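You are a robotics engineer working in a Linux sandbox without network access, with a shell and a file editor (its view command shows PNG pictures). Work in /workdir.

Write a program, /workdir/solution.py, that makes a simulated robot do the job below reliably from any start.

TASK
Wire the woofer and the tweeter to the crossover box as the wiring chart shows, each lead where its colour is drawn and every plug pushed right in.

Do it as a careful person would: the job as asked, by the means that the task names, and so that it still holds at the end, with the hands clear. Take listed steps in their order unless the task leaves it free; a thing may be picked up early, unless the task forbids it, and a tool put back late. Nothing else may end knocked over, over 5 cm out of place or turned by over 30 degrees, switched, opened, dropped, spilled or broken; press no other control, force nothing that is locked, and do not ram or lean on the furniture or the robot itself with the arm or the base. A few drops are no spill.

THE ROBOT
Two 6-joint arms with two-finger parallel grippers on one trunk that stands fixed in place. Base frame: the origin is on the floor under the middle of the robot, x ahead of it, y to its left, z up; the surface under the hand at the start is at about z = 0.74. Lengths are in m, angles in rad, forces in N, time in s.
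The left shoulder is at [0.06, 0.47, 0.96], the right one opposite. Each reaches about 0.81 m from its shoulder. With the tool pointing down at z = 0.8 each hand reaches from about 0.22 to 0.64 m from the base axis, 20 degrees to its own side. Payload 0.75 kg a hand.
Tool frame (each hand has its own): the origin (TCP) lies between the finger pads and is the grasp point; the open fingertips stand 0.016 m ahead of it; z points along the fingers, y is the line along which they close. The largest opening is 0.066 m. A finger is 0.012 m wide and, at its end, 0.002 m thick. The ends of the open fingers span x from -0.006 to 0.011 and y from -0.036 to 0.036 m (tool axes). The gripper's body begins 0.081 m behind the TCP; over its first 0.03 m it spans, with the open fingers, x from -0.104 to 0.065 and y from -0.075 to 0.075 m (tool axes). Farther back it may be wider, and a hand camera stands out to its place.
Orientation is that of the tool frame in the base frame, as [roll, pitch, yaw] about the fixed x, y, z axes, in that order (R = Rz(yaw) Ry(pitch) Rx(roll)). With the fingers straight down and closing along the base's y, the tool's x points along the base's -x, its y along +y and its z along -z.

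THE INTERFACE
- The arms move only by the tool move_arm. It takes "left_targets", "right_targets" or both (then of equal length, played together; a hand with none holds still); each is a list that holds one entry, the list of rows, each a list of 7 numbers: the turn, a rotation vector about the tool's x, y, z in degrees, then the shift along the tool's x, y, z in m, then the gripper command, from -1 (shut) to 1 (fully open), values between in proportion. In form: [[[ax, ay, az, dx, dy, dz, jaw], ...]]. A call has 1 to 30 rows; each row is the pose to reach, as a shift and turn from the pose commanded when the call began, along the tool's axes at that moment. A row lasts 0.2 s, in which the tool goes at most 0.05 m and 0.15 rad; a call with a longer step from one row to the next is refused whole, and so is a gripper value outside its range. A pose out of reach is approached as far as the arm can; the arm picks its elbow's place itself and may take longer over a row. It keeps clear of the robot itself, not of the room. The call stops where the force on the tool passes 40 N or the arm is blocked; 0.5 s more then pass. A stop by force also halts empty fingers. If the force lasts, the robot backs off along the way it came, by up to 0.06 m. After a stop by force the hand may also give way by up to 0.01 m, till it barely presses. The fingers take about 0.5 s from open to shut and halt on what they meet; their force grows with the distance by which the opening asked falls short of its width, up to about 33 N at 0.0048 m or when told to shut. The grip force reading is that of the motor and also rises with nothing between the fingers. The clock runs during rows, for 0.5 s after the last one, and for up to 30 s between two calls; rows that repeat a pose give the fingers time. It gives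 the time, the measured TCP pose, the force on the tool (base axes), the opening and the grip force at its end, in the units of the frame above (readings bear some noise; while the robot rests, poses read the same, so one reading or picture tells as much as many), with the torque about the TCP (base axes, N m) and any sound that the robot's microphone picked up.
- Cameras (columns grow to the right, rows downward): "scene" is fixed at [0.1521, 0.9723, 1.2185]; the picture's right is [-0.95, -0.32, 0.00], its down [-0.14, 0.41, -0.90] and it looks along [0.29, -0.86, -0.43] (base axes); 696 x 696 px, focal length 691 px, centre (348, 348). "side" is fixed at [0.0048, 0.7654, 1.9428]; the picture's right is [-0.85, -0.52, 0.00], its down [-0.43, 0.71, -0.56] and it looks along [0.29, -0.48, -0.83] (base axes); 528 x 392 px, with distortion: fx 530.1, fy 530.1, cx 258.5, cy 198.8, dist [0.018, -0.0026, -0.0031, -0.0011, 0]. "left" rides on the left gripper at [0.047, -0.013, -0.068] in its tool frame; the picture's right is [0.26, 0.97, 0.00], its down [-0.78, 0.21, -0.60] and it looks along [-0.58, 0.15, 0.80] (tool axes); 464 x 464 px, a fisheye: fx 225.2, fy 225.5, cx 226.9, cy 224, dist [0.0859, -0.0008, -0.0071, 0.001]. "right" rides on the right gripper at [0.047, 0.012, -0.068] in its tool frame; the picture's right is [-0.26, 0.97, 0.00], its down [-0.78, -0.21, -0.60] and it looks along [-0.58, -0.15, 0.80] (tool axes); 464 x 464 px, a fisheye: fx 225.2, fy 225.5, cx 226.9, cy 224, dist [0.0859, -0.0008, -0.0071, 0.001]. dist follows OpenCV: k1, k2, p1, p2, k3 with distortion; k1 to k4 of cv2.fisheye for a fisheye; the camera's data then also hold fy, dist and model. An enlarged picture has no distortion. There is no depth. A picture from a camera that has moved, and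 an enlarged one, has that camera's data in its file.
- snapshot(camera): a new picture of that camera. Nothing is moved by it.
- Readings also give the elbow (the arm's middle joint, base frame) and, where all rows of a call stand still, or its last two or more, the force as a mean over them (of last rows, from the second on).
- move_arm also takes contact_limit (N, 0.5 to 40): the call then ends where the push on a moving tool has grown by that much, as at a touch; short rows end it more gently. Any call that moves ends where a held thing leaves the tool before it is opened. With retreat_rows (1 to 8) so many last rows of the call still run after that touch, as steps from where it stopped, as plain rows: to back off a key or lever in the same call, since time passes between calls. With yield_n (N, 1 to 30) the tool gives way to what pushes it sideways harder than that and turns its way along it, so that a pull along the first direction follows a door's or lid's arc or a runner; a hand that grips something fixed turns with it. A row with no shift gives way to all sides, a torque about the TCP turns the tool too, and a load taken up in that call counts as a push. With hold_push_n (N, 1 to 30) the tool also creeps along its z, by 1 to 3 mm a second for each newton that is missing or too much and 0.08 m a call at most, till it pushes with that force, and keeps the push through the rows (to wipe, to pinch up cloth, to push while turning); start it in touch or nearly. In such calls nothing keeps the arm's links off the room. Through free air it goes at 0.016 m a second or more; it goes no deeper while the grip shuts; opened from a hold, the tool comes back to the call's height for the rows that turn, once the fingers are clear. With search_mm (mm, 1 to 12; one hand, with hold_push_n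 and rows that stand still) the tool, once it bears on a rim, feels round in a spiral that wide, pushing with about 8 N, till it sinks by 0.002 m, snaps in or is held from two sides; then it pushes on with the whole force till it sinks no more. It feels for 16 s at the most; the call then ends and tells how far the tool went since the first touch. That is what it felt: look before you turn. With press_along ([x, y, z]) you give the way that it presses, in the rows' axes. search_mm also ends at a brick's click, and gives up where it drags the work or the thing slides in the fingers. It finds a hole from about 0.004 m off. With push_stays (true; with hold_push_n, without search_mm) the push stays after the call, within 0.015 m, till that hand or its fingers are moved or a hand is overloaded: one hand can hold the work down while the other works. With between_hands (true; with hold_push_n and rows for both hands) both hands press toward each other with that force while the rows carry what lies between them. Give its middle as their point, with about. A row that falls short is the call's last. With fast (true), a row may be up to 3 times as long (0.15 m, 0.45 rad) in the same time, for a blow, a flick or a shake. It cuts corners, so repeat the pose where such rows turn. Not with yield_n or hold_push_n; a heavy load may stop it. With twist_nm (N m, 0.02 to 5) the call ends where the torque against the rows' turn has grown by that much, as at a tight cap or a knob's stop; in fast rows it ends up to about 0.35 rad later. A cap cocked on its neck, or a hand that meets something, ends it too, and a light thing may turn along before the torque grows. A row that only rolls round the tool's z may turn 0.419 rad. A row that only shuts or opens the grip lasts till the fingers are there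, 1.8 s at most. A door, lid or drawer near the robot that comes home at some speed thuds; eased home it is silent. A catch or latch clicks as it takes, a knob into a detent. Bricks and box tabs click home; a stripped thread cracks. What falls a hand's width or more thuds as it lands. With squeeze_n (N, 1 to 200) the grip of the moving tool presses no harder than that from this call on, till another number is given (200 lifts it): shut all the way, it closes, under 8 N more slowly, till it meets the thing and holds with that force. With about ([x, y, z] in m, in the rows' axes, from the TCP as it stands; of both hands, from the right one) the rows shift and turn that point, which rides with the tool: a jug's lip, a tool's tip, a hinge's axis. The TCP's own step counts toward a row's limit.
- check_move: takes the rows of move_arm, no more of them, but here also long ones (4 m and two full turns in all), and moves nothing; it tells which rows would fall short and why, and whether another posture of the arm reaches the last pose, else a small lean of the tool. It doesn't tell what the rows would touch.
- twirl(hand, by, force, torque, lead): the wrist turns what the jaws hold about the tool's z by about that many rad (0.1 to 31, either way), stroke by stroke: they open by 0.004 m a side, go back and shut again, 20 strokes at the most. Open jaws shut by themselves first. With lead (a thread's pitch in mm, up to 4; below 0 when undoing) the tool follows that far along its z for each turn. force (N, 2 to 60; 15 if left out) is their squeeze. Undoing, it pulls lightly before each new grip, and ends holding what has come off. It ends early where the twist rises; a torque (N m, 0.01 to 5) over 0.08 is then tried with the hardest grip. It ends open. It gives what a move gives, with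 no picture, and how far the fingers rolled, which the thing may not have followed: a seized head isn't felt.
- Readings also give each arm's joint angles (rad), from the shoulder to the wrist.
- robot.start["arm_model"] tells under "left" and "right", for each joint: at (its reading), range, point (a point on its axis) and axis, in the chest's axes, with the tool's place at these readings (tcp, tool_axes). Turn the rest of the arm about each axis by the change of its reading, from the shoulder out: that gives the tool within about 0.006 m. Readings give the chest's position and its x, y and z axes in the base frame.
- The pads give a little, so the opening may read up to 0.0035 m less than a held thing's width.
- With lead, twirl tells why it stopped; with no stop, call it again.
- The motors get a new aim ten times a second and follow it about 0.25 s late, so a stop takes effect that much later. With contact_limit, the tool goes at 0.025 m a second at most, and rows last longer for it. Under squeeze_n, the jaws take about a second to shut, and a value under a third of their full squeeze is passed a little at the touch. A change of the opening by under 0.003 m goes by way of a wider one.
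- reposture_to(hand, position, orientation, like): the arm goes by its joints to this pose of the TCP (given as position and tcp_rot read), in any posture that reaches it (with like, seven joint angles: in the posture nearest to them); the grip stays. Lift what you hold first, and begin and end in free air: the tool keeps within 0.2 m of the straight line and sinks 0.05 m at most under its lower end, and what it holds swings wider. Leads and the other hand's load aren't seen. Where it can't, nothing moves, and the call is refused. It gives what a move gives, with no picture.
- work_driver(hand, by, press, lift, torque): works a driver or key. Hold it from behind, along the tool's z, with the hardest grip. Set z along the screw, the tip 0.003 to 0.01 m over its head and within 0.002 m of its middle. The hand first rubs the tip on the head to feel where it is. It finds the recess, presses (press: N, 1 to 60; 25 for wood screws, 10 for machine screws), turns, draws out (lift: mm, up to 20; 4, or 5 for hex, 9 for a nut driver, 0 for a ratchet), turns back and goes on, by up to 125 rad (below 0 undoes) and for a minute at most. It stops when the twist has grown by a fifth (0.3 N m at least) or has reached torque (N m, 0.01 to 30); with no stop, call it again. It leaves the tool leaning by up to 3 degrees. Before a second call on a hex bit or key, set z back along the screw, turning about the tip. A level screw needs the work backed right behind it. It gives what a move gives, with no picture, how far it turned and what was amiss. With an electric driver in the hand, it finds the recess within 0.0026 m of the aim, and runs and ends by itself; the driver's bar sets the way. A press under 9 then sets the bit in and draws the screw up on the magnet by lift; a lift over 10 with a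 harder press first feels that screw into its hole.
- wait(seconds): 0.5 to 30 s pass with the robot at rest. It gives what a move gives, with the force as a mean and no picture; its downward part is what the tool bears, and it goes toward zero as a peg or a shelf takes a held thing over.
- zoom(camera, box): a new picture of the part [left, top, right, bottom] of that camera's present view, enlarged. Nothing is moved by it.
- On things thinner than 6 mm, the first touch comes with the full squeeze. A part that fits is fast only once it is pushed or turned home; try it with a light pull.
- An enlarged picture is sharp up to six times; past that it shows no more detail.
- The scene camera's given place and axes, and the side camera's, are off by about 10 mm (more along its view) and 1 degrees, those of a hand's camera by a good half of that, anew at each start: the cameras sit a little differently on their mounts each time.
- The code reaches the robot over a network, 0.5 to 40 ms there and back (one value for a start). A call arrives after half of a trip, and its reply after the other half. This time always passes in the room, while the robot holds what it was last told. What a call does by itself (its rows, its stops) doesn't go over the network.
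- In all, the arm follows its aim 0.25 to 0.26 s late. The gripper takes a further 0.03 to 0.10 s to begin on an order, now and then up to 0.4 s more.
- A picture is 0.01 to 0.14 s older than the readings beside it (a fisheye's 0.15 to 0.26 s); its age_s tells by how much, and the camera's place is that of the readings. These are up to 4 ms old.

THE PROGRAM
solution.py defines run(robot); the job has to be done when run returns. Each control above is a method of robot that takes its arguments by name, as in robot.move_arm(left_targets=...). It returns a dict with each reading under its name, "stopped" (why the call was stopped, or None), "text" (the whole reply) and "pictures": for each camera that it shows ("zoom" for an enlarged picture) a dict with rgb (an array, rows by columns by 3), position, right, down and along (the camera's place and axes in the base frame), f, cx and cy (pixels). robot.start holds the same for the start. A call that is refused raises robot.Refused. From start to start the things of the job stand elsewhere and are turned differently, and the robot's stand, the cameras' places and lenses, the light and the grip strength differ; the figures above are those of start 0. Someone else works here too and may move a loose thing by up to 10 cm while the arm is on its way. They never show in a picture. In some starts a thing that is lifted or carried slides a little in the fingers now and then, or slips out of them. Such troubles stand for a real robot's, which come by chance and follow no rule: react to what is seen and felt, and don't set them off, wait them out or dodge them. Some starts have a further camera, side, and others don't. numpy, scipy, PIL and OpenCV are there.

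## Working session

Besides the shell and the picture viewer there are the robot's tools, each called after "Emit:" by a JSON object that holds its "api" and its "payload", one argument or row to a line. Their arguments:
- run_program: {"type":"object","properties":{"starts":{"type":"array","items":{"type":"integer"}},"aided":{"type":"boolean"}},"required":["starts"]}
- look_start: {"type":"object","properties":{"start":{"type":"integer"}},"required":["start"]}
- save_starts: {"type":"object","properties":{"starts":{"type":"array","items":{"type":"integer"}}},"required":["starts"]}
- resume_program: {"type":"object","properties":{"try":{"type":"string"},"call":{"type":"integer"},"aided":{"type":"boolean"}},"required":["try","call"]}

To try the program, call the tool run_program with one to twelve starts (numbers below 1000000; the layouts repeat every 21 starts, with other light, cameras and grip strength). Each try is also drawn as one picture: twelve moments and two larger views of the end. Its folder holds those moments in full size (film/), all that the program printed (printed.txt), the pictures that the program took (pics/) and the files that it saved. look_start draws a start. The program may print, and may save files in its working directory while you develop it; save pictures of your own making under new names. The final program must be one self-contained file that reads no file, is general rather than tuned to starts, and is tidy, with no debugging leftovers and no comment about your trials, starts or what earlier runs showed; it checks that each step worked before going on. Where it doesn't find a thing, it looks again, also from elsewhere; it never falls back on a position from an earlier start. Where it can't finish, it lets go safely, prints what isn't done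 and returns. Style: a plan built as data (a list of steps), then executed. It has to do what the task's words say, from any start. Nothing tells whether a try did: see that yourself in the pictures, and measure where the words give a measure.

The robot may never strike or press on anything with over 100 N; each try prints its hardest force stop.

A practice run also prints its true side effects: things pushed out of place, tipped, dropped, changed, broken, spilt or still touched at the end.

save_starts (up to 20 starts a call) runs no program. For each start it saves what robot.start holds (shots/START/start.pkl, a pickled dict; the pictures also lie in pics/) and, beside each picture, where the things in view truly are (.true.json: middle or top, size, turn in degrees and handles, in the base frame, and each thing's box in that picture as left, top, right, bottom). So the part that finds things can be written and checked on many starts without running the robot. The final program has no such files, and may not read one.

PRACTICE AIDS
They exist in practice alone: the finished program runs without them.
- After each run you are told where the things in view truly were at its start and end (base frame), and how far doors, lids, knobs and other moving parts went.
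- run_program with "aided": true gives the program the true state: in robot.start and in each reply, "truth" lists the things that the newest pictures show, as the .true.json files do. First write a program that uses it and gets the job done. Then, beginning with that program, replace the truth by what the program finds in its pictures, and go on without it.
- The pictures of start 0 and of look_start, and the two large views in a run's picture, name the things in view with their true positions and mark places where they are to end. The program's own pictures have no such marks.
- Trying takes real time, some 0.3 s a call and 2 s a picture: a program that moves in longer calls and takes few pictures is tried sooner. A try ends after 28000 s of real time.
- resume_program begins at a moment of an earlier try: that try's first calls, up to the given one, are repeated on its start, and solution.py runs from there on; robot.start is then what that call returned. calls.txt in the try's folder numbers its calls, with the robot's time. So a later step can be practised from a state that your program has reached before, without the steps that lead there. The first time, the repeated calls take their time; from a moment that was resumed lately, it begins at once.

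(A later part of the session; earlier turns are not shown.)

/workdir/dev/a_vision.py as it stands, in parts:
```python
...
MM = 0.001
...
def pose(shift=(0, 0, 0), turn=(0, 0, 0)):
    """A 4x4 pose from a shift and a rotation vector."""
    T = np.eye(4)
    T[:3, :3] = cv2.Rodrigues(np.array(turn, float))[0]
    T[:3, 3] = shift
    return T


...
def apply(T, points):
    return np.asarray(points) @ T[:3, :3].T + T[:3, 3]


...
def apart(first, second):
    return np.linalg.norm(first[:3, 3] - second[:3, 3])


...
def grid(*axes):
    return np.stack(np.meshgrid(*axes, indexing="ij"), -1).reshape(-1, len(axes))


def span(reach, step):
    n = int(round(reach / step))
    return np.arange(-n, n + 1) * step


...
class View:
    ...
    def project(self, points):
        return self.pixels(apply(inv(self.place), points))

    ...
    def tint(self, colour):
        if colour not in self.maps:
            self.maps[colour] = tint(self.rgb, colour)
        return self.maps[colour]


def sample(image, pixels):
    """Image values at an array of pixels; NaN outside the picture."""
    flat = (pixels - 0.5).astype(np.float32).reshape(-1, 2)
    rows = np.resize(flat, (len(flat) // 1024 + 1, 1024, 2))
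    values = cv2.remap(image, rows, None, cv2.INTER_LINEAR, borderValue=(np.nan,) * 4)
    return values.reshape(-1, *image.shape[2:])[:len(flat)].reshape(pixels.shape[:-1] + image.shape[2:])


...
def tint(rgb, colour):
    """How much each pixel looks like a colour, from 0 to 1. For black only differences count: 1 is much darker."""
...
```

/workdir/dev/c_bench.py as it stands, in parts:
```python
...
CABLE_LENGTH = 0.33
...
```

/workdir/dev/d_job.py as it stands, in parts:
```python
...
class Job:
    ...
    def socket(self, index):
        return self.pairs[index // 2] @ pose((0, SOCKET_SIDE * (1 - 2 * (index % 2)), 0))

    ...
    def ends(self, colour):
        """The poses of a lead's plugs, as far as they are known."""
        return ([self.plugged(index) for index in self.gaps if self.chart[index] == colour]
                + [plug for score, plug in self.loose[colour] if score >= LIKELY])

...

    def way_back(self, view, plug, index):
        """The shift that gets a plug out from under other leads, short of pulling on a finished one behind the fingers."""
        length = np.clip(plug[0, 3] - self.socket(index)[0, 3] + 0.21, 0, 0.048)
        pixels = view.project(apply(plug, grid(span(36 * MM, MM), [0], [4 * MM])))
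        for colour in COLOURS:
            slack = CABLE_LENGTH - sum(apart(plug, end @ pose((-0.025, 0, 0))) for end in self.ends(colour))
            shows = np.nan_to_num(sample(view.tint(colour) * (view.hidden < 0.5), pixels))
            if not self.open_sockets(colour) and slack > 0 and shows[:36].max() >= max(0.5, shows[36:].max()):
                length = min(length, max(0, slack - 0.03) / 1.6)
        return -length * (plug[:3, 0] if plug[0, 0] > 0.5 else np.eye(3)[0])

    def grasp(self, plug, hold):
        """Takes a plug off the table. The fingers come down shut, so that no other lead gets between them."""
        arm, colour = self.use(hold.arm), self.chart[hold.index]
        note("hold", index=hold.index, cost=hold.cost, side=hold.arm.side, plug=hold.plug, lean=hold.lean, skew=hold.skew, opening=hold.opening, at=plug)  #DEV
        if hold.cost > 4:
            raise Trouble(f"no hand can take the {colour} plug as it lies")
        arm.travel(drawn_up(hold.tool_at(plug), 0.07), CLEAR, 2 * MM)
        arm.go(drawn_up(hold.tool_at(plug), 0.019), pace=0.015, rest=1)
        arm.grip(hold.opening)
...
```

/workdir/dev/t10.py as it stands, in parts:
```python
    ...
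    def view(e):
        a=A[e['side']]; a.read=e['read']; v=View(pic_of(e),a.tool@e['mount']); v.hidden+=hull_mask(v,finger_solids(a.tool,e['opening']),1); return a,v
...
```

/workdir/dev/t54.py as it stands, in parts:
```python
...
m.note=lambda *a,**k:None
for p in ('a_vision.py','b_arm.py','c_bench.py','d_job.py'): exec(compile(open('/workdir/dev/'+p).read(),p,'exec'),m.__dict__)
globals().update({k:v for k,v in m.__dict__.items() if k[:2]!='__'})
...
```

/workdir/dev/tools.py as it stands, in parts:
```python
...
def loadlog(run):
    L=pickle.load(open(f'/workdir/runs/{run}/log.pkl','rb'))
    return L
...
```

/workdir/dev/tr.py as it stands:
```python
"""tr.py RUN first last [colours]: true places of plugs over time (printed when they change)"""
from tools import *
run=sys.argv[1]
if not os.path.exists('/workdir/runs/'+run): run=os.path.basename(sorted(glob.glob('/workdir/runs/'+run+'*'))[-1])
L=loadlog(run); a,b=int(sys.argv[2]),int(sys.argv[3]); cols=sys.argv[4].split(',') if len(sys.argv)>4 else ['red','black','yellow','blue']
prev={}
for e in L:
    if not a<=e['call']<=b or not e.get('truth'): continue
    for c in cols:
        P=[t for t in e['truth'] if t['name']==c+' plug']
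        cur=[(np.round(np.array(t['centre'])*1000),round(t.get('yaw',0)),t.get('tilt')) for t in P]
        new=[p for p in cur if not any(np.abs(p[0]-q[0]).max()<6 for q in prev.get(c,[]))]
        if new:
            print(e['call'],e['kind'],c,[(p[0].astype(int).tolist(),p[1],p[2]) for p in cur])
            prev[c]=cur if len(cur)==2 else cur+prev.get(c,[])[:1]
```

```bash
cd /workdir/dev; python3 - <<'E'
from tools import *
L=loadlog('030_start246'); prev=None
for e in L:
    if e.get('truth'):
        for t in e['truth']:
            if t['name'].startswith('woofer') and t['name'].endswith('box'):
                c=np.round(np.array(t['centre'])*1000,0)
                if prev is None or np.abs(c-prev).max()>=2: print(e['call'],e['kind'],c,t['yaw']); prev=c
E
python3 tl.py 030_start246 215 300 full | grep -v "plugs \[" | grep -v " run \| push " | cut -c1-160; python3 tr.py 030_start246 160 300 black | cut -c1-140 | tail -22
```

```text
5 send [580. 182. 784.] -90.0
250 send [570. 171. 784.] -82.0
    218 pair 0  0.99 [-0.1  0.   0.5 -0.1 -0.  -0. ]
    218 gap 0  0.95 [-0.   0.1  0.   0.   0.3 -0.3]
218 t=330 the black plug in LOW -
    228 hold left cost 0.55 lean -20 pitch 26 skew 0 op 25 at [368.  70.] -81
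    232 follow  black 0.63 [ 0.4  2.5  0.2 -3.2  1.1 -3.6]
    235 follow  black 0.63 [-0.5  0.1  0.4 -1.9  0.1 -0.1]
    238 hold  black 0.81 [-1.3 -0.1 -0.2 -1.   0.3 -0.3]
    238 TROUBLE the black plug in LOW -: another lead has got between the fingers with the black plug
    239 lay [337.  73. 794.] -> [404. -17.]
    240 tug 9.1 [12.8 -2.3 -7.8]
    247 TROUBLE letting go: a lead pulls at the black plug
247 t=403 the black plug in LOW -
    249 hold left cost 0.55 lean -20 pitch 26 skew 0 op 25 at [356.  51.] -123
    253 follow  black 0.57 [12.9  8.5  5.2 -0.5  3.5  6.5]
    257 follow  black 0.73 [ 3.2  3.5 -1.2 -0.3 -0.8  9.4]
    259 follow  black 0.39 [ 1.3  4.8  2.4  0.2  1.3 29.6]
    259 TROUBLE the black plug in LOW -: the black plug is not where it lay
261 t=437 the black plug in LOW -
    265 hold left cost 0.00 lean 0 pitch 3 skew 0 op 25 at [376.  16.] -65
    269 follow  black 0.76 [ 1.   1.2 -1.9  3.8 -1.  -1. ]
    272 follow  black 0.73 [ 0.7  0.6 -0.5 -1.6  0.3 -0.3]
    274 lay [374.  14. 781.] -> [382.  14.]
    275 tug 0.0 [-0.4  1.2 -2.7]
    276 tug 0.1 [-4.4  6.1 -0.3]
    277 tug 1.5 [-4.9  7.8  0.2]
    278 tug 1.9 [-5.6  7.8  0.4]
    279 tug 0.0 [-3.   5.3  0.5]
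    286 hold right cost 0.41 lean 10 pitch 21 skew 12 op 25 at [379.  17.] -28
    290 follow  black 0.99 [-0.4 -0.4  0.6 -1.9  1.3  0.1]
    293 follow  black 0.94 [-0.3  0.   0.2  0.   0.1 -0.1]
    296 hold  black 0.98 [-0.4  0.1  0.1  0.1  1.4  0.5]
    297 tug 0.0 [-0.4 -1.  -2.6]
    298 tug 0.0 [-0.3 -0.5 -3. ]
    299 tug 2.2 [ 4.7  9.7 -1.3]
    300 tug 1.1 [ 4.3  8.6 -2. ]
t 915.2
197 send black [([494, 156, 780], -90, 90), ([366, 67, 746], -168, 90)]
237 send black [([494, 156, 780], -90, 90), ([335, 68, 793], -174, 91)]
240 send black [([494, 156, 780], -90, 90), ([335, 70, 807], -174, 91)]
241 send black [([494, 156, 780], -90, 90), ([334, 68, 797], -174, 91)]
242 send black [([494, 156, 780], -90, 90), ([332, 67, 774], -175, 90)]
243 send black [([494, 156, 780], -90, 90), ([334, 67, 749], -174, 91)]
246 send black [([494, 156, 780], -90, 90), ([343, 58, 750], -165, 73)]
247 send black [([494, 156, 780], -90, 90), ([351, 49, 748], -110, 76)]
250 send black [([488, 134, 780], -82, 90), ([343, 29, 749], -154, 74)]
255 send black [([488, 134, 780], -82, 90), ([352, 21, 747], 167, 88)]
258 send black [([488, 134, 780], -82, 90), ([362, 19, 747], -158, 84)]
261 send black [([488, 134, 780], -82, 90), ([376, 13, 746], -155, 90)]
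274 send black [([488, 134, 780], -82, 90), ([372, 14, 785], -157, 91)]
275 send black [([488, 134, 780], -82, 90), ([372, 14, 816], -156, 91)]
278 send black [([488, 134, 780], -82, 90), ([381, 15, 816], -107, 92)]
280 send black [([488, 134, 780], -82, 90), ([381, 14, 778], -90, 92)]
281 send black [([488, 134, 780], -82, 90), ([383, 17, 749], -90, 92)]
295 send black [([488, 134, 780], -82, 90), ([337, 39, 784], -105, 89)]
297 send black [([488, 134, 780], -82, 90), ([336, 38, 816], -105, 89)]
298 send black [([488, 134, 780], -82, 90), ([337, 41, 851], -105, 89)]
299 send black [([488, 134, 780], -82, 90), ([364, 23, 852], -101, 89)]
300 send black [([488, 134, 780], -82, 90), ([391, 8, 856], -96, 90)]
```

```bash
cd /workdir/dev; python3 show.py 030_start246 218:290 6 270
```

```text
18 pictures
```

View /workdir/tmp/m.jpg

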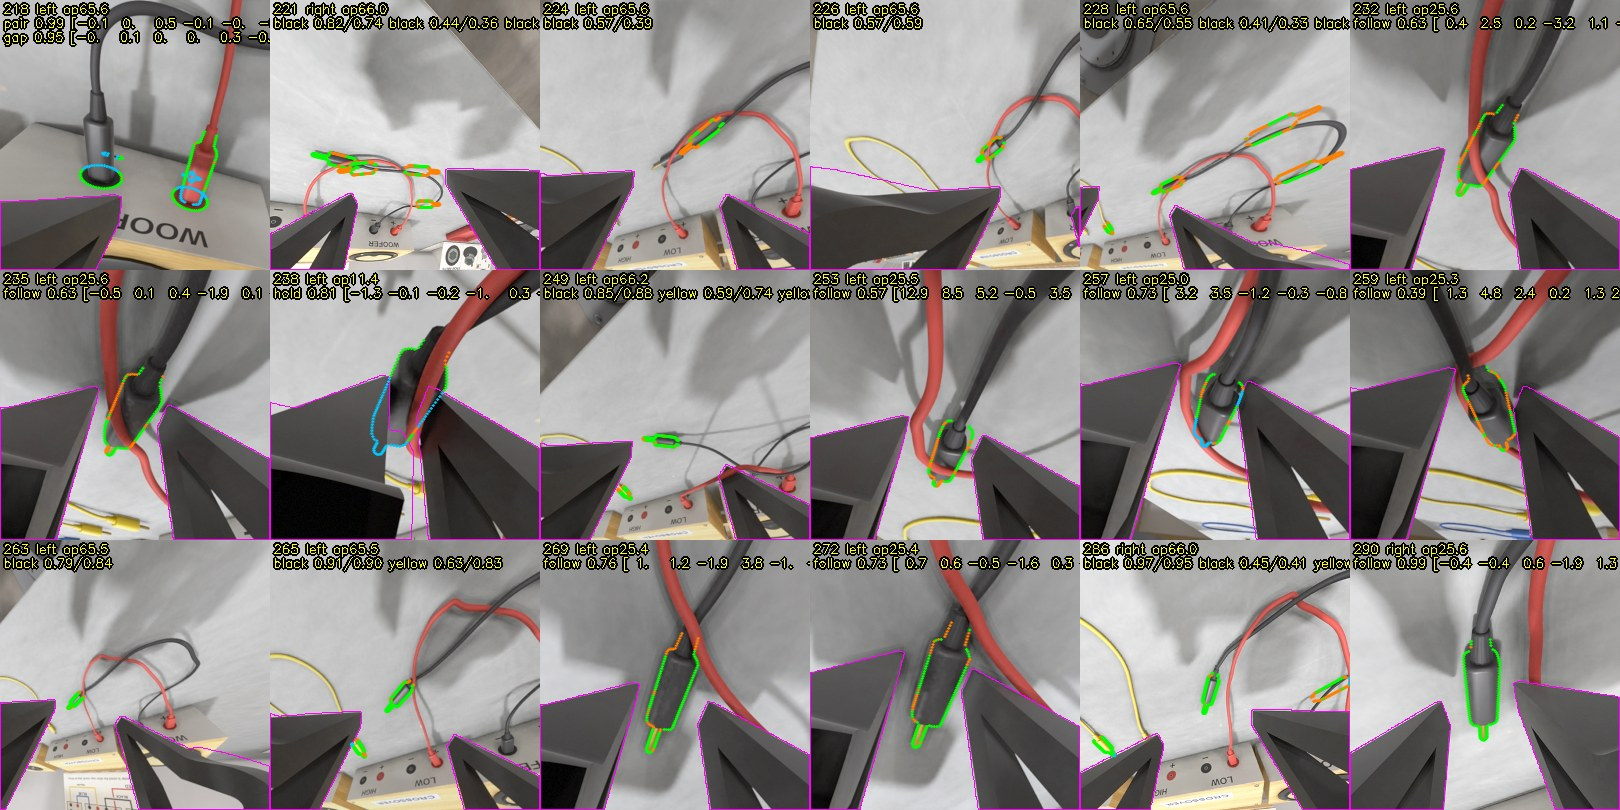

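```bash
cd /workdir/dev; python3 - <<'E'
s=open('d_job.py').read()
old=s[s.index('    def way_back('):s.index('    def grasp(')]
new='''    def way_back(self, view, plug, index):
        """The shift that gets a plug out from under other leads, short of pulling on a plugged one that it would drag."""
        length = np.clip(plug[0, 3] - self.socket(index)[0, 3] + 0.21, 0, 0.048)
        along = span(36 * MM, MM)
        pixels, ahead = view.project(apply(plug, grid(along, [0], [4 * MM]))), along > 8 * MM
        for colour in {self.chart[other] for other in self.gaps} - {self.chart[index]}:
            slack = CABLE_LENGTH - sum(apart(plug, end @ pose((-0.025, 0, 0))) for end in self.ends(colour))
            shows = np.nan_to_num(sample(view.tint(colour) * (view.hidden < 0.5), pixels))
            if slack > 0 and shows[~ahead].max() >= max(0.5, shows[ahead].max()):
                length = min(length, max(0, slack - 0.03) / 1.6)
        return -length * (plug[:3, 0] if plug[0, 0] > 0.5 else np.eye(3)[0])

'''
open('d_job.py','w').write(s.replace(old,new))
E
cat build.sh; ./build.sh a_vision.py b_arm.py c_bench.py d_job.py
```

```text
#!/bin/bash
cd /workdir/dev; cat "$@" z_dev.py > ../solution.py; python3 -c "import ast;ast.parse(open('../solution.py').read())"
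```

Emit:
{"api": "run_program", "payload": {
  "starts": [309,330,351,372,307,328,349,301,306,302,317,315],
  "aided": true
}}

```text
start 309: the program ran to its end; ended at 611 s after 449 calls; force stops 0; side effects: none; picture: runs/031_start309/film.png
truly, at the start (base frame, m): red test lead middle [0.314, 0.176, 0.743]; red plug middle [0.406, 0.244, 0.746], turned -74.0 degrees; red plug middle [0.429, 0.168, 0.746], turned -74.0 degrees; black test lead middle [0.292, -0.039, 0.744]; black plug middle [0.38, 0.038, 0.746], turned -68.0 degrees; black plug middle [0.405, -0.039, 0.746], turned -70.0 degrees; yellow test lead middle [0.328, -0.123, 0.743]; yellow plug middle [0.442, -0.11, 0.746], turned -104.0 degrees; yellow plug middle [0.423, -0.188, 0.746], turned -104.0 degrees; blue test lead middle [0.332, -0.408, 0.743]; blue plug middle [0.427, -0.344, 0.746], turned -76.0 degrees; blue plug middle [0.446, -0.421, 0.746], turned -76.0 degrees; tweeter test box middle [0.582, -0.321, 0.784], turned -95.0 degrees; woofer test box middle [0.58, 0.182, 0.784], turned -90.0 degrees; crossover box middle [0.588, -0.054, 0.782], turned -87.0 degrees; grey coil middle [0.44, -0.625, 0.749], turned -65.0 degrees
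truly, at the end (base frame, m): red test lead middle [0.396, 0.116, 0.76]; red plug middle [0.494, 0.208, 0.78], turned -90.0 degrees; red plug middle [0.498, 0.032, 0.78], turned -87.0 degrees; black test lead middle [0.4, 0.066, 0.755]; black plug middle [0.494, 0.156, 0.78], turned -90.0 degrees; black plug middle [0.5, -0.02, 0.78], turned -87.0 degrees; yellow test lead middle [0.422, -0.205, 0.765]; yellow plug middle [0.504, -0.096, 0.78], turned -87.0 degrees; yellow plug middle [0.494, -0.339, 0.78], turned -95.0 degrees; blue test lead middle [0.399, -0.214, 0.76]; blue plug middle [0.507, -0.148, 0.78], turned -87.0 degrees; blue plug middle [0.499, -0.287, 0.78], turned -95.0 degrees; new diaphragm middle [0.385, 0.555, 0.748], turned -98.0 degrees; thumb nut middle [0.36, -0.635, 0.747], turned -90.0 degrees; grey coil middle [0.44, -0.625, 0.749], turned -65.0 degrees; reject tray middle [0.525, 0.535, 0.752], turned -90.0 degrees
the blue plug in tweeter +: another lead has got between the fingers with the blue plug
the blue plug in tweeter +: the blue plug is not where it lay
the blue plug in tweeter +: the blue plug is not where it lay
All eight plugs are right in.

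start 330: the program ran to its end; ended at 640 s after 476 calls; force stops 0; side effects: none; picture: runs/031_start330/film.png
truly, at the start (base frame, m): red test lead middle [0.314, 0.176, 0.743]; red plug middle [0.406, 0.244, 0.746], turned -74.0 degrees; red plug middle [0.429, 0.168, 0.746], turned -74.0 degrees; black test lead middle [0.292, -0.039, 0.744]; black plug middle [0.38, 0.038, 0.746], turned -68.0 degrees; black plug middle [0.405, -0.039, 0.746], turned -70.0 degrees; yellow test lead middle [0.328, -0.123, 0.743]; yellow plug middle [0.442, -0.11, 0.746], turned -104.0 degrees; yellow plug middle [0.423, -0.188, 0.746], turned -104.0 degrees; blue test lead middle [0.332, -0.408, 0.743]; blue plug middle [0.427, -0.344, 0.746], turned -76.0 degrees; blue plug middle [0.446, -0.421, 0.746], turned -76.0 degrees; woofer test box middle [0.58, 0.182, 0.784], turned -90.0 degrees; crossover box middle [0.588, -0.054, 0.782], turned -87.0 degrees; tweeter test box middle [0.582, -0.321, 0.784], turned -95.0 degrees
truly, at the end (base frame, m): red test lead middle [0.397, 0.117, 0.761]; red plug middle [0.494, 0.208, 0.78], turned -90.0 degrees; red plug middle [0.499, 0.032, 0.78], turned -87.0 degrees; black test lead middle [0.4, 0.065, 0.756]; black plug middle [0.494, 0.156, 0.78], turned -90.0 degrees; black plug middle [0.501, -0.02, 0.78], turned -87.0 degrees; yellow test lead middle [0.421, -0.205, 0.764]; yellow plug middle [0.505, -0.096, 0.78], turned -87.0 degrees; yellow plug middle [0.494, -0.339, 0.78], turned -96.0 degrees; blue test lead middle [0.399, -0.214, 0.76]; blue plug middle [0.507, -0.148, 0.78], turned -87.0 degrees; blue plug middle [0.499, -0.287, 0.78], turned -95.0 degrees; new diaphragm middle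 [0.385, 0.555, 0.748], turned -98.0 degrees; thumb nut middle [0.36, -0.635, 0.747], turned -90.0 degrees; grey coil middle [0.44, -0.625, 0.749], turned -65.0 degrees; reject tray middle [0.525, 0.535, 0.752], turned -90.0 degrees
the blue plug in tweeter +: another lead has got between the fingers with the blue plug
the blue plug in tweeter +: the fingers do not get round the blue plug
All eight plugs are right in.

start 351: the program ran to its end; ended at 819 s after 579 calls; force stops 0; side effects: none; picture: runs/031_start351/film.png
truly, at the start (base frame, m): red test lead middle [0.314, 0.176, 0.743]; red plug middle [0.406, 0.244, 0.746], turned -74.0 degrees; red plug middle [0.429, 0.168, 0.746], turned -74.0 degrees; black test lead middle [0.292, -0.039, 0.744]; black plug middle [0.38, 0.038, 0.746], turned -68.0 degrees; black plug middle [0.405, -0.039, 0.746], turned -70.0 degrees; yellow test lead middle [0.328, -0.123, 0.743]; yellow plug middle [0.442, -0.11, 0.746], turned -104.0 degrees; yellow plug middle [0.423, -0.188, 0.746], turned -104.0 degrees; blue test lead middle [0.332, -0.408, 0.743]; blue plug middle [0.427, -0.344, 0.746], turned -76.0 degrees; blue plug middle [0.446, -0.421, 0.746], turned -76.0 degrees; woofer test box middle [0.58, 0.182, 0.784], turned -90.0 degrees; tweeter test box middle [0.582, -0.321, 0.784], turned -95.0 degrees; crossover box middle [0.588, -0.054, 0.782], turned -87.0 degrees
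truly, at the end (base frame, m): red test lead middle [0.397, 0.12, 0.76]; red plug middle [0.494, 0.208, 0.78], turned -90.0 degrees; red plug middle [0.498, 0.032, 0.78], turned -87.0 degrees; black test lead middle [0.398, 0.066, 0.759]; black plug middle [0.494, 0.156, 0.78], turned -90.0 degrees; black plug middle [0.501, -0.02, 0.78], turned -87.0 degrees; yellow test lead middle [0.405, -0.155, 0.759]; yellow plug middle [0.504, -0.096, 0.78], turned -87.0 degrees; yellow plug middle [0.484, -0.275, 0.78], turned -117.0 degrees; blue test lead middle [0.405, -0.168, 0.761]; blue plug middle [0.507, -0.148, 0.78], turned -87.0 degrees; blue plug middle [0.508, -0.229, 0.78], turned -117.0 degrees; new diaphragm middle [0.385, 0.555, 0.748], turned -98.0 degrees; thumb nut middle [0.36, -0.635, 0.747], turned -90.0 degrees; grey coil middle [0.44, -0.625, 0.749], turned -65.0 degrees; reject tray middle [0.525, 0.535, 0.752], turned -90.0 degrees
the blue plug in tweeter +: the blue plug does not show between the fingers as it should
the blue plug in tweeter +: the blue plug does not show between the fingers as it should
letting go: a lead pulls at the blue plug
the blue plug in tweeter +: the socket tweeter + is not in sight
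the blue plug in tweeter +: the socket tweeter + is not in sight
All eight plugs are right in.

start 372: the program ran to its end; ended at 736 s after 521 calls; force stops 0; side effects: none; picture: runs/031_start372/film.png
truly, at the start (base frame, m): red test lead middle [0.314, 0.176, 0.743]; red plug middle [0.406, 0.245, 0.746], turned -74.0 degrees; red plug middle [0.429, 0.168, 0.746], turned -74.0 degrees; black test lead middle [0.292, -0.039, 0.744]; black plug middle [0.38, 0.038, 0.746], turned -68.0 degrees; black plug middle [0.405, -0.039, 0.746], turned -70.0 degrees; yellow test lead middle [0.328, -0.123, 0.743]; yellow plug middle [0.443, -0.11, 0.746], turned -104.0 degrees; yellow plug middle [0.423, -0.188, 0.746], turned -104.0 degrees; blue test lead middle [0.332, -0.408, 0.743]; blue plug middle [0.427, -0.343, 0.746], turned -76.0 degrees; blue plug middle [0.446, -0.421, 0.746], turned -76.0 degrees; woofer test box middle [0.58, 0.182, 0.784], turned -90.0 degrees; crossover box middle [0.588, -0.054, 0.782], turned -87.0 degrees; tweeter test box middle [0.582, -0.321, 0.784], turned -95.0 degrees
truly, at the end (base frame, m): red test lead middle [0.404, 0.09, 0.767]; red plug middle [0.494, 0.208, 0.78], turned -90.0 degrees; red plug middle [0.498, 0.032, 0.78], turned -87.0 degrees; black test lead middle [0.398, 0.065, 0.759]; black plug middle [0.494, 0.156, 0.78], turned -90.0 degrees; black plug middle [0.501, -0.02, 0.78], turned -87.0 degrees; yellow test lead middle [0.417, -0.206, 0.778]; yellow plug middle [0.505, -0.096, 0.78], turned -86.0 degrees; yellow plug middle [0.494, -0.339, 0.78], turned -95.0 degrees; blue test lead middle [0.399, -0.212, 0.762]; blue plug middle [0.508, -0.148, 0.78], turned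 -87.0 degrees; blue plug middle [0.499, -0.287, 0.78], turned -95.0 degrees; new diaphragm middle [0.385, 0.555, 0.748], turned -98.0 degrees; thumb nut middle [0.36, -0.635, 0.747], turned -90.0 degrees; grey coil middle [0.44, -0.625, 0.749], turned -65.0 degrees; reject tray middle [0.525, 0.535, 0.752], turned -90.0 degrees
the black plug in LOW -: another lead has got between the fingers with the black plug
letting go: a lead pulls at the black plug
the black plug in LOW -: another lead has got between the fingers with the black plug
letting go: a lead pulls at the black plug
the blue plug in tweeter +: another lead has got between the fingers with the blue plug
the blue plug in tweeter +: another lead has got between the fingers with the blue plug
All eight plugs are right in.

start 307: the program ran to its end; ended at 803 s after 584 calls; force stops 0; side effects: none; picture: runs/031_start307/film.png
truly, at the start (base frame, m): red test lead middle [0.283, 0.229, 0.743]; red plug middle [0.377, 0.295, 0.746], turned -75.0 degrees; red plug middle [0.397, 0.218, 0.746], turned -75.0 degrees; black test lead middle [0.324, 0.026, 0.744]; black plug middle [0.397, 0.115, 0.746], turned -58.0 degrees; black plug middle [0.431, 0.056, 0.746], turned -55.0 degrees; yellow test lead middle [0.341, -0.081, 0.744]; yellow plug middle [0.435, -0.023, 0.746], turned -82.0 degrees; yellow plug middle [0.458, -0.098, 0.746], turned -78.0 degrees; blue test lead middle [0.255, -0.135, 0.742]; blue plug middle [0.357, -0.08, 0.746], turned -78.0 degrees; blue plug middle [0.367, -0.158, 0.746], turned -82.0 degrees; woofer test box middle [0.59, 0.289, 0.784], turned -83.0 degrees; crossover box middle [0.588, 0.024, 0.782], turned -87.0 degrees; tweeter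 test box middle [0.575, -0.218, 0.784], turned -90.0 degrees
truly, at the end (base frame, m): red test lead middle [0.404, 0.211, 0.758]; red plug middle [0.501, 0.303, 0.78], turned -82.0 degrees; red plug middle [0.504, 0.113, 0.78], turned -88.0 degrees; black test lead middle [0.411, 0.146, 0.756]; black plug middle [0.508, 0.252, 0.78], turned -82.0 degrees; black plug middle [0.505, 0.062, 0.78], turned -89.0 degrees; yellow test lead middle [0.406, -0.127, 0.763]; yellow plug middle [0.507, -0.014, 0.78], turned -89.0 degrees; yellow plug middle [0.489, -0.245, 0.78], turned -90.0 degrees; blue test lead middle [0.395, -0.128, 0.76]; blue plug middle [0.508, -0.066, 0.78], turned -89.0 degrees; blue plug middle [0.489, -0.193, 0.78], turned -90.0 degrees; thumb nut middle [0.36, -0.535, 0.747], turned -90.0 degrees; grey coil middle [0.44, -0.525, 0.749], turned -65.0 degrees; thumb nut middle [0.39, -0.61, 0.747], turned -90.0 degrees; thumb nut middle [0.46, -0.61, 0.747], turned -90.0 degrees
the red plug in LOW +: the fingers do not get round the red plug
the red plug in LOW +: the fingers do not get round the red plug
the red plug in LOW +: the fingers do not get round the red plug
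the yellow plug in HIGH +: the fingers do not get round the yellow plug
the yellow plug in HIGH +: the fingers do not get round the yellow plug
the yellow plug in HIGH +: the fingers do not get round the yellow plug
All eight plugs are right in.

start 328: the program ran to its end; ended at 573 s after 423 calls; force stops 0; side effects: none; picture: runs/031_start328/film.png
truly, at the start (base frame, m): red test lead middle [0.283, 0.229, 0.743]; red plug middle [0.377, 0.295, 0.746], turned -75.0 degrees; red plug middle [0.397, 0.218, 0.746], turned -75.0 degrees; black test lead middle [0.324, 0.026, 0.744]; black plug middle [0.397, 0.115, 0.746], turned -58.0 degrees; black plug middle [0.431, 0.056, 0.746], turned -55.0 degrees; yellow test lead middle [0.341, -0.081, 0.744]; yellow plug middle [0.435, -0.023, 0.746], turned -82.0 degrees; yellow plug middle [0.458, -0.098, 0.746], turned -78.0 degrees; blue test lead middle [0.255, -0.135, 0.742]; blue plug middle [0.357, -0.08, 0.746], turned -78.0 degrees; blue plug middle [0.367, -0.158, 0.746], turned -82.0 degrees; crossover box middle [0.588, 0.024, 0.782], turned -87.0 degrees; tweeter test box middle [0.575, -0.218, 0.784], turned -90.0 degrees; woofer test box middle [0.59, 0.289, 0.784], turned -83.0 degrees
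truly, at the end (base frame, m): red test lead middle [0.404, 0.19, 0.762]; red plug middle [0.501, 0.303, 0.78], turned -82.0 degrees; red plug middle [0.496, 0.109, 0.78], turned -87.0 degrees; black test lead middle [0.408, 0.146, 0.757]; black plug middle [0.508, 0.252, 0.78], turned -82.0 degrees; black plug middle [0.5, 0.057, 0.78], turned -87.0 degrees; yellow test lead middle [0.404, -0.132, 0.762]; yellow plug middle [0.504, -0.019, 0.78], turned -86.0 degrees; yellow plug middle [0.489, -0.245, 0.78], turned -90.0 degrees; blue test lead middle [0.394, -0.131, 0.759]; blue plug middle [0.507, -0.071, 0.78], turned -86.0 degrees; blue plug middle [0.489, -0.193, 0.78], turned -90.0 degrees; thumb nut middle [0.36, -0.535, 0.747], turned -90.0 degrees; grey coil middle [0.44, -0.525, 0.749], turned -65.0 degrees; thumb nut middle [0.39, -0.61, 0.747], turned -90.0 degrees; thumb nut middle [0.46, -0.61, 0.747], turned -90.0 degrees
the yellow plug in HIGH +: another lead has got between the fingers with the yellow plug
letting go: a lead pulls at the yellow plug
All eight plugs are right in.

start 349: the program ran to its end; ended at 703 s after 514 calls; force stops 0; side effects: none; picture: runs/031_start349/film.png
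truly, at the start (base frame, m): red test lead middle [0.283, 0.229, 0.743]; red plug middle [0.377, 0.295, 0.746], turned -75.0 degrees; red plug middle [0.397, 0.218, 0.746], turned -75.0 degrees; black test lead middle [0.324, 0.027, 0.744]; black plug middle [0.397, 0.115, 0.746], turned -58.0 degrees; black plug middle [0.431, 0.056, 0.746], turned -55.0 degrees; yellow test lead middle [0.341, -0.081, 0.744]; yellow plug middle [0.435, -0.023, 0.746], turned -82.0 degrees; yellow plug middle [0.458, -0.098, 0.746], turned -78.0 degrees; blue test lead middle [0.255, -0.135, 0.742]; blue plug middle [0.357, -0.08, 0.746], turned -78.0 degrees; blue plug middle [0.367, -0.158, 0.746], turned -82.0 degrees; tweeter test box middle [0.575, -0.218, 0.784], turned -90.0 degrees; crossover box middle [0.588, 0.024, 0.782], turned -87.0 degrees; woofer test box middle [0.59, 0.289, 0.784], turned -83.0 degrees
truly, at the end (base frame, m): red test lead middle [0.401, 0.203, 0.76]; red plug middle [0.501, 0.304, 0.78], turned -82.0 degrees; red plug middle [0.497, 0.108, 0.78], turned -87.0 degrees; black test lead middle [0.41, 0.147, 0.756]; black plug middle [0.508, 0.252, 0.78], turned -82.0 degrees; black plug middle [0.501, 0.057, 0.78], turned -86.0 degrees; yellow test lead middle [0.404, -0.132, 0.761]; yellow plug middle [0.505, -0.019, 0.78], turned -86.0 degrees; yellow plug middle [0.489, -0.245, 0.78], turned -90.0 degrees; blue test lead middle [0.395, -0.131, 0.76]; blue plug middle [0.509, -0.071, 0.78], turned -87.0 degrees; blue plug middle [0.489, -0.193, 0.78], turned -90.0 degrees; thumb nut middle [0.36, -0.535, 0.747], turned -90.0 degrees; grey coil middle [0.44, -0.525, 0.749], turned -65.0 degrees; thumb nut middle [0.39, -0.61, 0.747],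 turned -90.0 degrees; thumb nut middle [0.46, -0.61, 0.747], turned -90.0 degrees
the red plug in LOW +: the fingers do not get round the red plug
the red plug in LOW +: the fingers do not get round the red plug
the red plug in LOW +: the fingers do not get round the red plug
All eight plugs are right in.

start 301: the program ran to its end; ended at 552 s after 419 calls; force stops 0; side effects: none; picture: runs/031_start301/film.png
truly, at the start (base frame, m): red test lead middle [0.333, 0.431, 0.743]; red plug middle [0.448, 0.436, 0.746], turned -108.0 degrees; red plug middle [0.424, 0.36, 0.746], turned -108.0 degrees; black test lead middle [0.308, 0.213, 0.743]; black plug middle [0.423, 0.218, 0.746], turned -108.0 degrees; black plug middle [0.398, 0.142, 0.746], turned -108.0 degrees; yellow test lead middle [0.295, 0.07, 0.743]; yellow plug middle [0.409, 0.082, 0.746], turned -105.0 degrees; yellow plug middle [0.389, 0.005, 0.746], turned -104.0 degrees; blue test lead middle [0.295, -0.148, 0.743]; blue plug middle [0.41, -0.139, 0.746], turned -106.0 degrees; blue plug middle [0.388, -0.216, 0.746], turned -106.0 degrees; woofer test box middle [0.588, 0.325, 0.784], turned -98.0 degrees; crossover box middle [0.6, 0.085, 0.782], turned -90.0 degrees; tweeter test box middle [0.587, -0.155, 0.784], turned -99.0 degrees; reject tray middle [0.525, 0.685, 0.752], turned -90.0 degrees
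truly, at the end (base frame, m): red test lead middle [0.412, 0.269, 0.761]; red plug middle [0.506, 0.362, 0.78], turned -98.0 degrees; red plug middle [0.514, 0.175, 0.78], turned -90.0 degrees; black test lead middle [0.41, 0.219, 0.758]; black plug middle [0.499, 0.31, 0.78], turned -97.0 degrees; black plug middle [0.514, 0.123, 0.78], turned -90.0 degrees; yellow test lead middle [0.411, -0.054, 0.758]; yellow plug middle [0.514, 0.047, 0.78], turned -90.0 degrees; yellow plug middle [0.498, -0.167, 0.78], turned -99.0 degrees; blue test lead middle [0.417, -0.07, 0.784]; blue plug middle [0.514, -0.005, 0.78], turned -90.0 degrees; blue plug middle [0.506, -0.116, 0.78], turned -98.0 degrees; thumb nut middle [0.36, -0.485, 0.747], turned -90.0 degrees; grey coil middle [0.44, -0.475, 0.749], turned -65.0 degrees; thumb nut middle [0.39, -0.56, 0.747], turned -90.0 degrees; thumb nut middle [0.46, -0.56, 0.747], turned -90.0 degrees
the yellow plug in tweeter -: another lead has got between the fingers with the yellow plug
All eight plugs are right in.

start 306: the program ran to its end; ended at 672 s after 495 calls; force stops 0; side effects: none; picture: runs/031_start306/film.png
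truly, at the start (base frame, m): red test lead middle [0.257, 0.286, 0.743]; red plug middle [0.371, 0.278, 0.746], turned -114.0 degrees; red plug middle [0.338, 0.205, 0.746], turned -114.0 degrees; black test lead middle [0.246, 0.054, 0.744]; black plug middle [0.343, 0.114, 0.746], turned -78.0 degrees; black plug middle [0.359, 0.037, 0.746], turned -79.0 degrees; yellow test lead middle [0.256, -0.032, 0.744]; yellow plug middle [0.367, -0.051, 0.746], turned -117.0 degrees; yellow plug middle [0.332, -0.12, 0.746], turned -121.0 degrees; blue test lead middle [0.287, -0.18, 0.743]; blue plug middle [0.401, -0.194, 0.746], turned -117.0 degrees; blue plug middle [0.364, -0.265, 0.746], turned -117.0 degrees; tweeter test box middle [0.547, -0.264, 0.784], turned -90.0 degrees; crossover box middle [0.534, -0.027, 0.782], turned -93.0 degrees; woofer test box middle [0.523, 0.225, 0.784], turned -93.0 degrees
truly, at the end (base frame, m): red test lead middle [0.396, 0.111, 0.784]; red plug middle [0.438, 0.254, 0.78], turned -91.0 degrees; red plug middle [0.453, 0.067, 0.78], turned -92.0 degrees; black test lead middle [0.392, 0.071, 0.78]; black plug middle [0.436, 0.202, 0.78], turned -91.0 degrees; black plug middle [0.45, 0.016, 0.78], turned -94.0 degrees; yellow test lead middle [0.405, -0.132, 0.78]; yellow plug middle [0.446, -0.06, 0.78], turned -94.0 degrees; yellow plug middle [0.461, -0.289, 0.78], turned -92.0 degrees; blue test lead middle [0.348, -0.178, 0.759]; blue plug middle [0.443, -0.112, 0.78], turned -93.0 degrees; blue plug middle [0.461, -0.238, 0.78], turned -90.0 degrees; thumb nut middle [0.31, -0.585, 0.747], turned -90.0 degrees; grey coil middle [0.39, -0.575, 0.749], turned -65.0 degrees; new diaphragm middle [0.335, 0.605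, 0.748], turned -98.0 degrees; cream coil middle [0.485, -0.555, 0.753], turned -105.0 degrees
the red plug in LOW +: another lead has got between the fingers with the red plug
the red plug in LOW +: another lead has got between the fingers with the red plug
letting go: the left hand bears on something
the black plug in LOW -: another lead has got between the fingers with the black plug
All eight plugs are right in.

start 302: the program ran to its end; ended at 512 s after 390 calls; force stops 0; side effects: none; picture: runs/031_start302/film.png
truly, at the start (base frame, m): red test lead middle [0.257, 0.428, 0.742]; red plug middle [0.37, 0.407, 0.746], turned -121.0 degrees; red plug middle [0.328, 0.338, 0.746], turned -121.0 degrees; black test lead middle [0.279, 0.213, 0.743]; black plug middle [0.393, 0.232, 0.746], turned -101.0 degrees; black plug middle [0.378, 0.153, 0.746], turned -101.0 degrees; yellow test lead middle [0.315, 0.014, 0.743]; yellow plug middle [0.42, 0.06, 0.746], turned -87.0 degrees; yellow plug middle [0.425, -0.02, 0.746], turned -87.0 degrees; blue test lead middle [0.254, -0.055, 0.743]; blue plug middle [0.367, -0.081, 0.746], turned -121.0 degrees; blue plug middle [0.322, -0.147, 0.746], turned -125.0 degrees; woofer test box middle [0.575, 0.39, 0.784], turned -89.0 degrees; tweeter test box middle [0.585, -0.105, 0.784], turned -88.0 degrees; crossover box middle [0.582, 0.134, 0.782], turned -94.0 degrees
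truly, at the end (base frame, m): red test lead middle [0.397, 0.322, 0.759]; red plug middle [0.489, 0.415, 0.78], turned -89.0 degrees; red plug middle [0.503, 0.23, 0.78], turned -94.0 degrees; black test lead middle [0.394, 0.272, 0.763]; black plug middle [0.489, 0.364, 0.78], turned -89.0 degrees; black plug middle [0.499, 0.178, 0.78], turned -94.0 degrees; yellow test lead middle [0.409, -0.016, 0.758]; yellow plug middle [0.493, 0.102, 0.78], turned -94.0 degrees; yellow plug middle [0.501, -0.134, 0.78], turned -88.0 degrees; blue test lead middle [0.391, -0.016, 0.759]; blue plug middle [0.489, 0.05, 0.78], turned -94.0 degrees; blue plug middle [0.498, -0.083, 0.78], turned -87.0 degrees; thumb nut middle [0.36, -0.435, 0.747], turned -90.0 degrees; thumb nut middle [0.39, -0.51, 0.747], turned -90.0 degrees; grey coil middle [0.44, -0.425, 0.749], turned -65.0 degrees; thumb nut middle [0.46, -0.51, 0.747], turned -90.0 degrees
All eight plugs are right in.

start 317: the program ran to its end; ended at 578 s after 417 calls; force stops 0; side effects: none; picture: runs/031_start317/film.png
truly, at the start (base frame, m): red test lead middle [0.401, 0.451, 0.743]; red plug middle [0.506, 0.498, 0.746], turned -87.0 degrees; red plug middle [0.511, 0.418, 0.746], turned -87.0 degrees; black test lead middle [0.336, 0.23, 0.743]; black plug middle [0.451, 0.234, 0.746], turned -109.0 degrees; black plug middle [0.425, 0.158, 0.746], turned -109.0 degrees; yellow test lead middle [0.355, 0.094, 0.743]; yellow plug middle [0.47, 0.098, 0.746], turned -109.0 degrees; yellow plug middle [0.444, 0.022, 0.746], turned -109.0 degrees; blue test lead middle [0.379, -0.035, 0.743]; blue plug middle [0.49, -0.061, 0.746], turned -124.0 degrees; blue plug middle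 [0.446, -0.128, 0.746], turned -124.0 degrees; woofer test box middle [0.637, 0.381, 0.784], turned -93.0 degrees; crossover box middle [0.65, 0.135, 0.782], turned -90.0 degrees
truly, at the end (base frame, m): red test lead middle [0.46, 0.317, 0.762]; red plug middle [0.552, 0.411, 0.78], turned -93.0 degrees; red plug middle [0.564, 0.225, 0.78], turned -90.0 degrees; black test lead middle [0.459, 0.266, 0.759]; black plug middle [0.55, 0.359, 0.78], turned -93.0 degrees; black plug middle [0.564, 0.173, 0.78], turned -90.0 degrees; yellow test lead middle [0.478, -0.021, 0.778]; yellow plug middle [0.564, 0.096, 0.78], turned -89.0 degrees; yellow plug middle [0.557, -0.141, 0.78], turned -94.0 degrees; blue test lead middle [0.459, -0.017, 0.758]; blue plug middle [0.564, 0.045, 0.78], turned -90.0 degrees; blue plug middle [0.56, -0.089, 0.78], turned -94.0 degrees; thumb nut middle [0.41, -0.435, 0.747], turned -90.0 degrees; thumb nut middle [0.44, -0.51, 0.747], turned -90.0 degrees; grey coil middle [0.49, -0.425, 0.749], turned -65.0 degrees; thumb nut middle [0.51, -0.51, 0.747], turned -90.0 degrees
the blue plug in tweeter +: another lead has got between the fingers with the blue plug
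All eight plugs are right in.

start 315: the program ran to its end; ended at 508 s after 391 calls; force stops 0; side effects: none; picture: runs/031_start315/film.png
truly, at the start (base frame, m): red test lead middle [0.346, 0.389, 0.743]; red plug middle [0.413, 0.482, 0.746], turned -56.0 degrees; red plug middle [0.457, 0.415, 0.746], turned -56.0 degrees; black test lead middle [0.321, 0.172, 0.743]; black plug middle [0.385, 0.268, 0.746], turned -54.0 degrees; black plug middle [0.432, 0.203, 0.746], turned -54.0 degrees; yellow test lead middle [0.337, 0.053, 0.743]; yellow plug middle [0.441, 0.101, 0.746], turned -85.0 degrees; yellow plug middle [0.447, 0.022, 0.746], turned -85.0 degrees; blue test lead middle [0.26, -0.128, 0.742]; blue plug middle [0.357, -0.067, 0.746], turned -78.0 degrees; blue plug middle [0.374, -0.145, 0.746], turned -78.0 degrees; crossover box middle [0.573, 0.135, 0.782], turned -90.0 degrees; woofer test box middle [0.595, 0.369, 0.784], turned -86.0 degrees; tweeter test box middle [0.597, -0.122, 0.784], turned -89.0 degrees
truly, at the end (base frame, m): red test lead middle [0.397, 0.308, 0.759]; red plug middle [0.508, 0.389, 0.78], turned -87.0 degrees; red plug middle [0.488, 0.224, 0.78], turned -90.0 degrees; black test lead middle [0.399, 0.258, 0.759]; black plug middle [0.511, 0.337, 0.78], turned -86.0 degrees; black plug middle [0.488, 0.172, 0.78], turned -90.0 degrees; yellow test lead middle [0.413, -0.03, 0.758]; yellow plug middle [0.489, 0.096, 0.78], turned -89.0 degrees; yellow plug middle [0.511, -0.148, 0.78], turned -90.0 degrees; blue test lead middle [0.397, -0.031, 0.76]; blue plug middle [0.489, 0.044, 0.78], turned -89.0 degrees; blue plug middle [0.51, -0.097, 0.78], turned -89.0 degrees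; thumb nut middle [0.36, -0.435, 0.747], turned -90.0 degrees; thumb nut middle [0.39, -0.51, 0.747], turned -90.0 degrees; grey coil middle [0.44, -0.425, 0.749], turned -65.0 degrees; thumb nut middle [0.46, -0.51, 0.747], turned -90.0 degrees
All eight plugs are right in.
```

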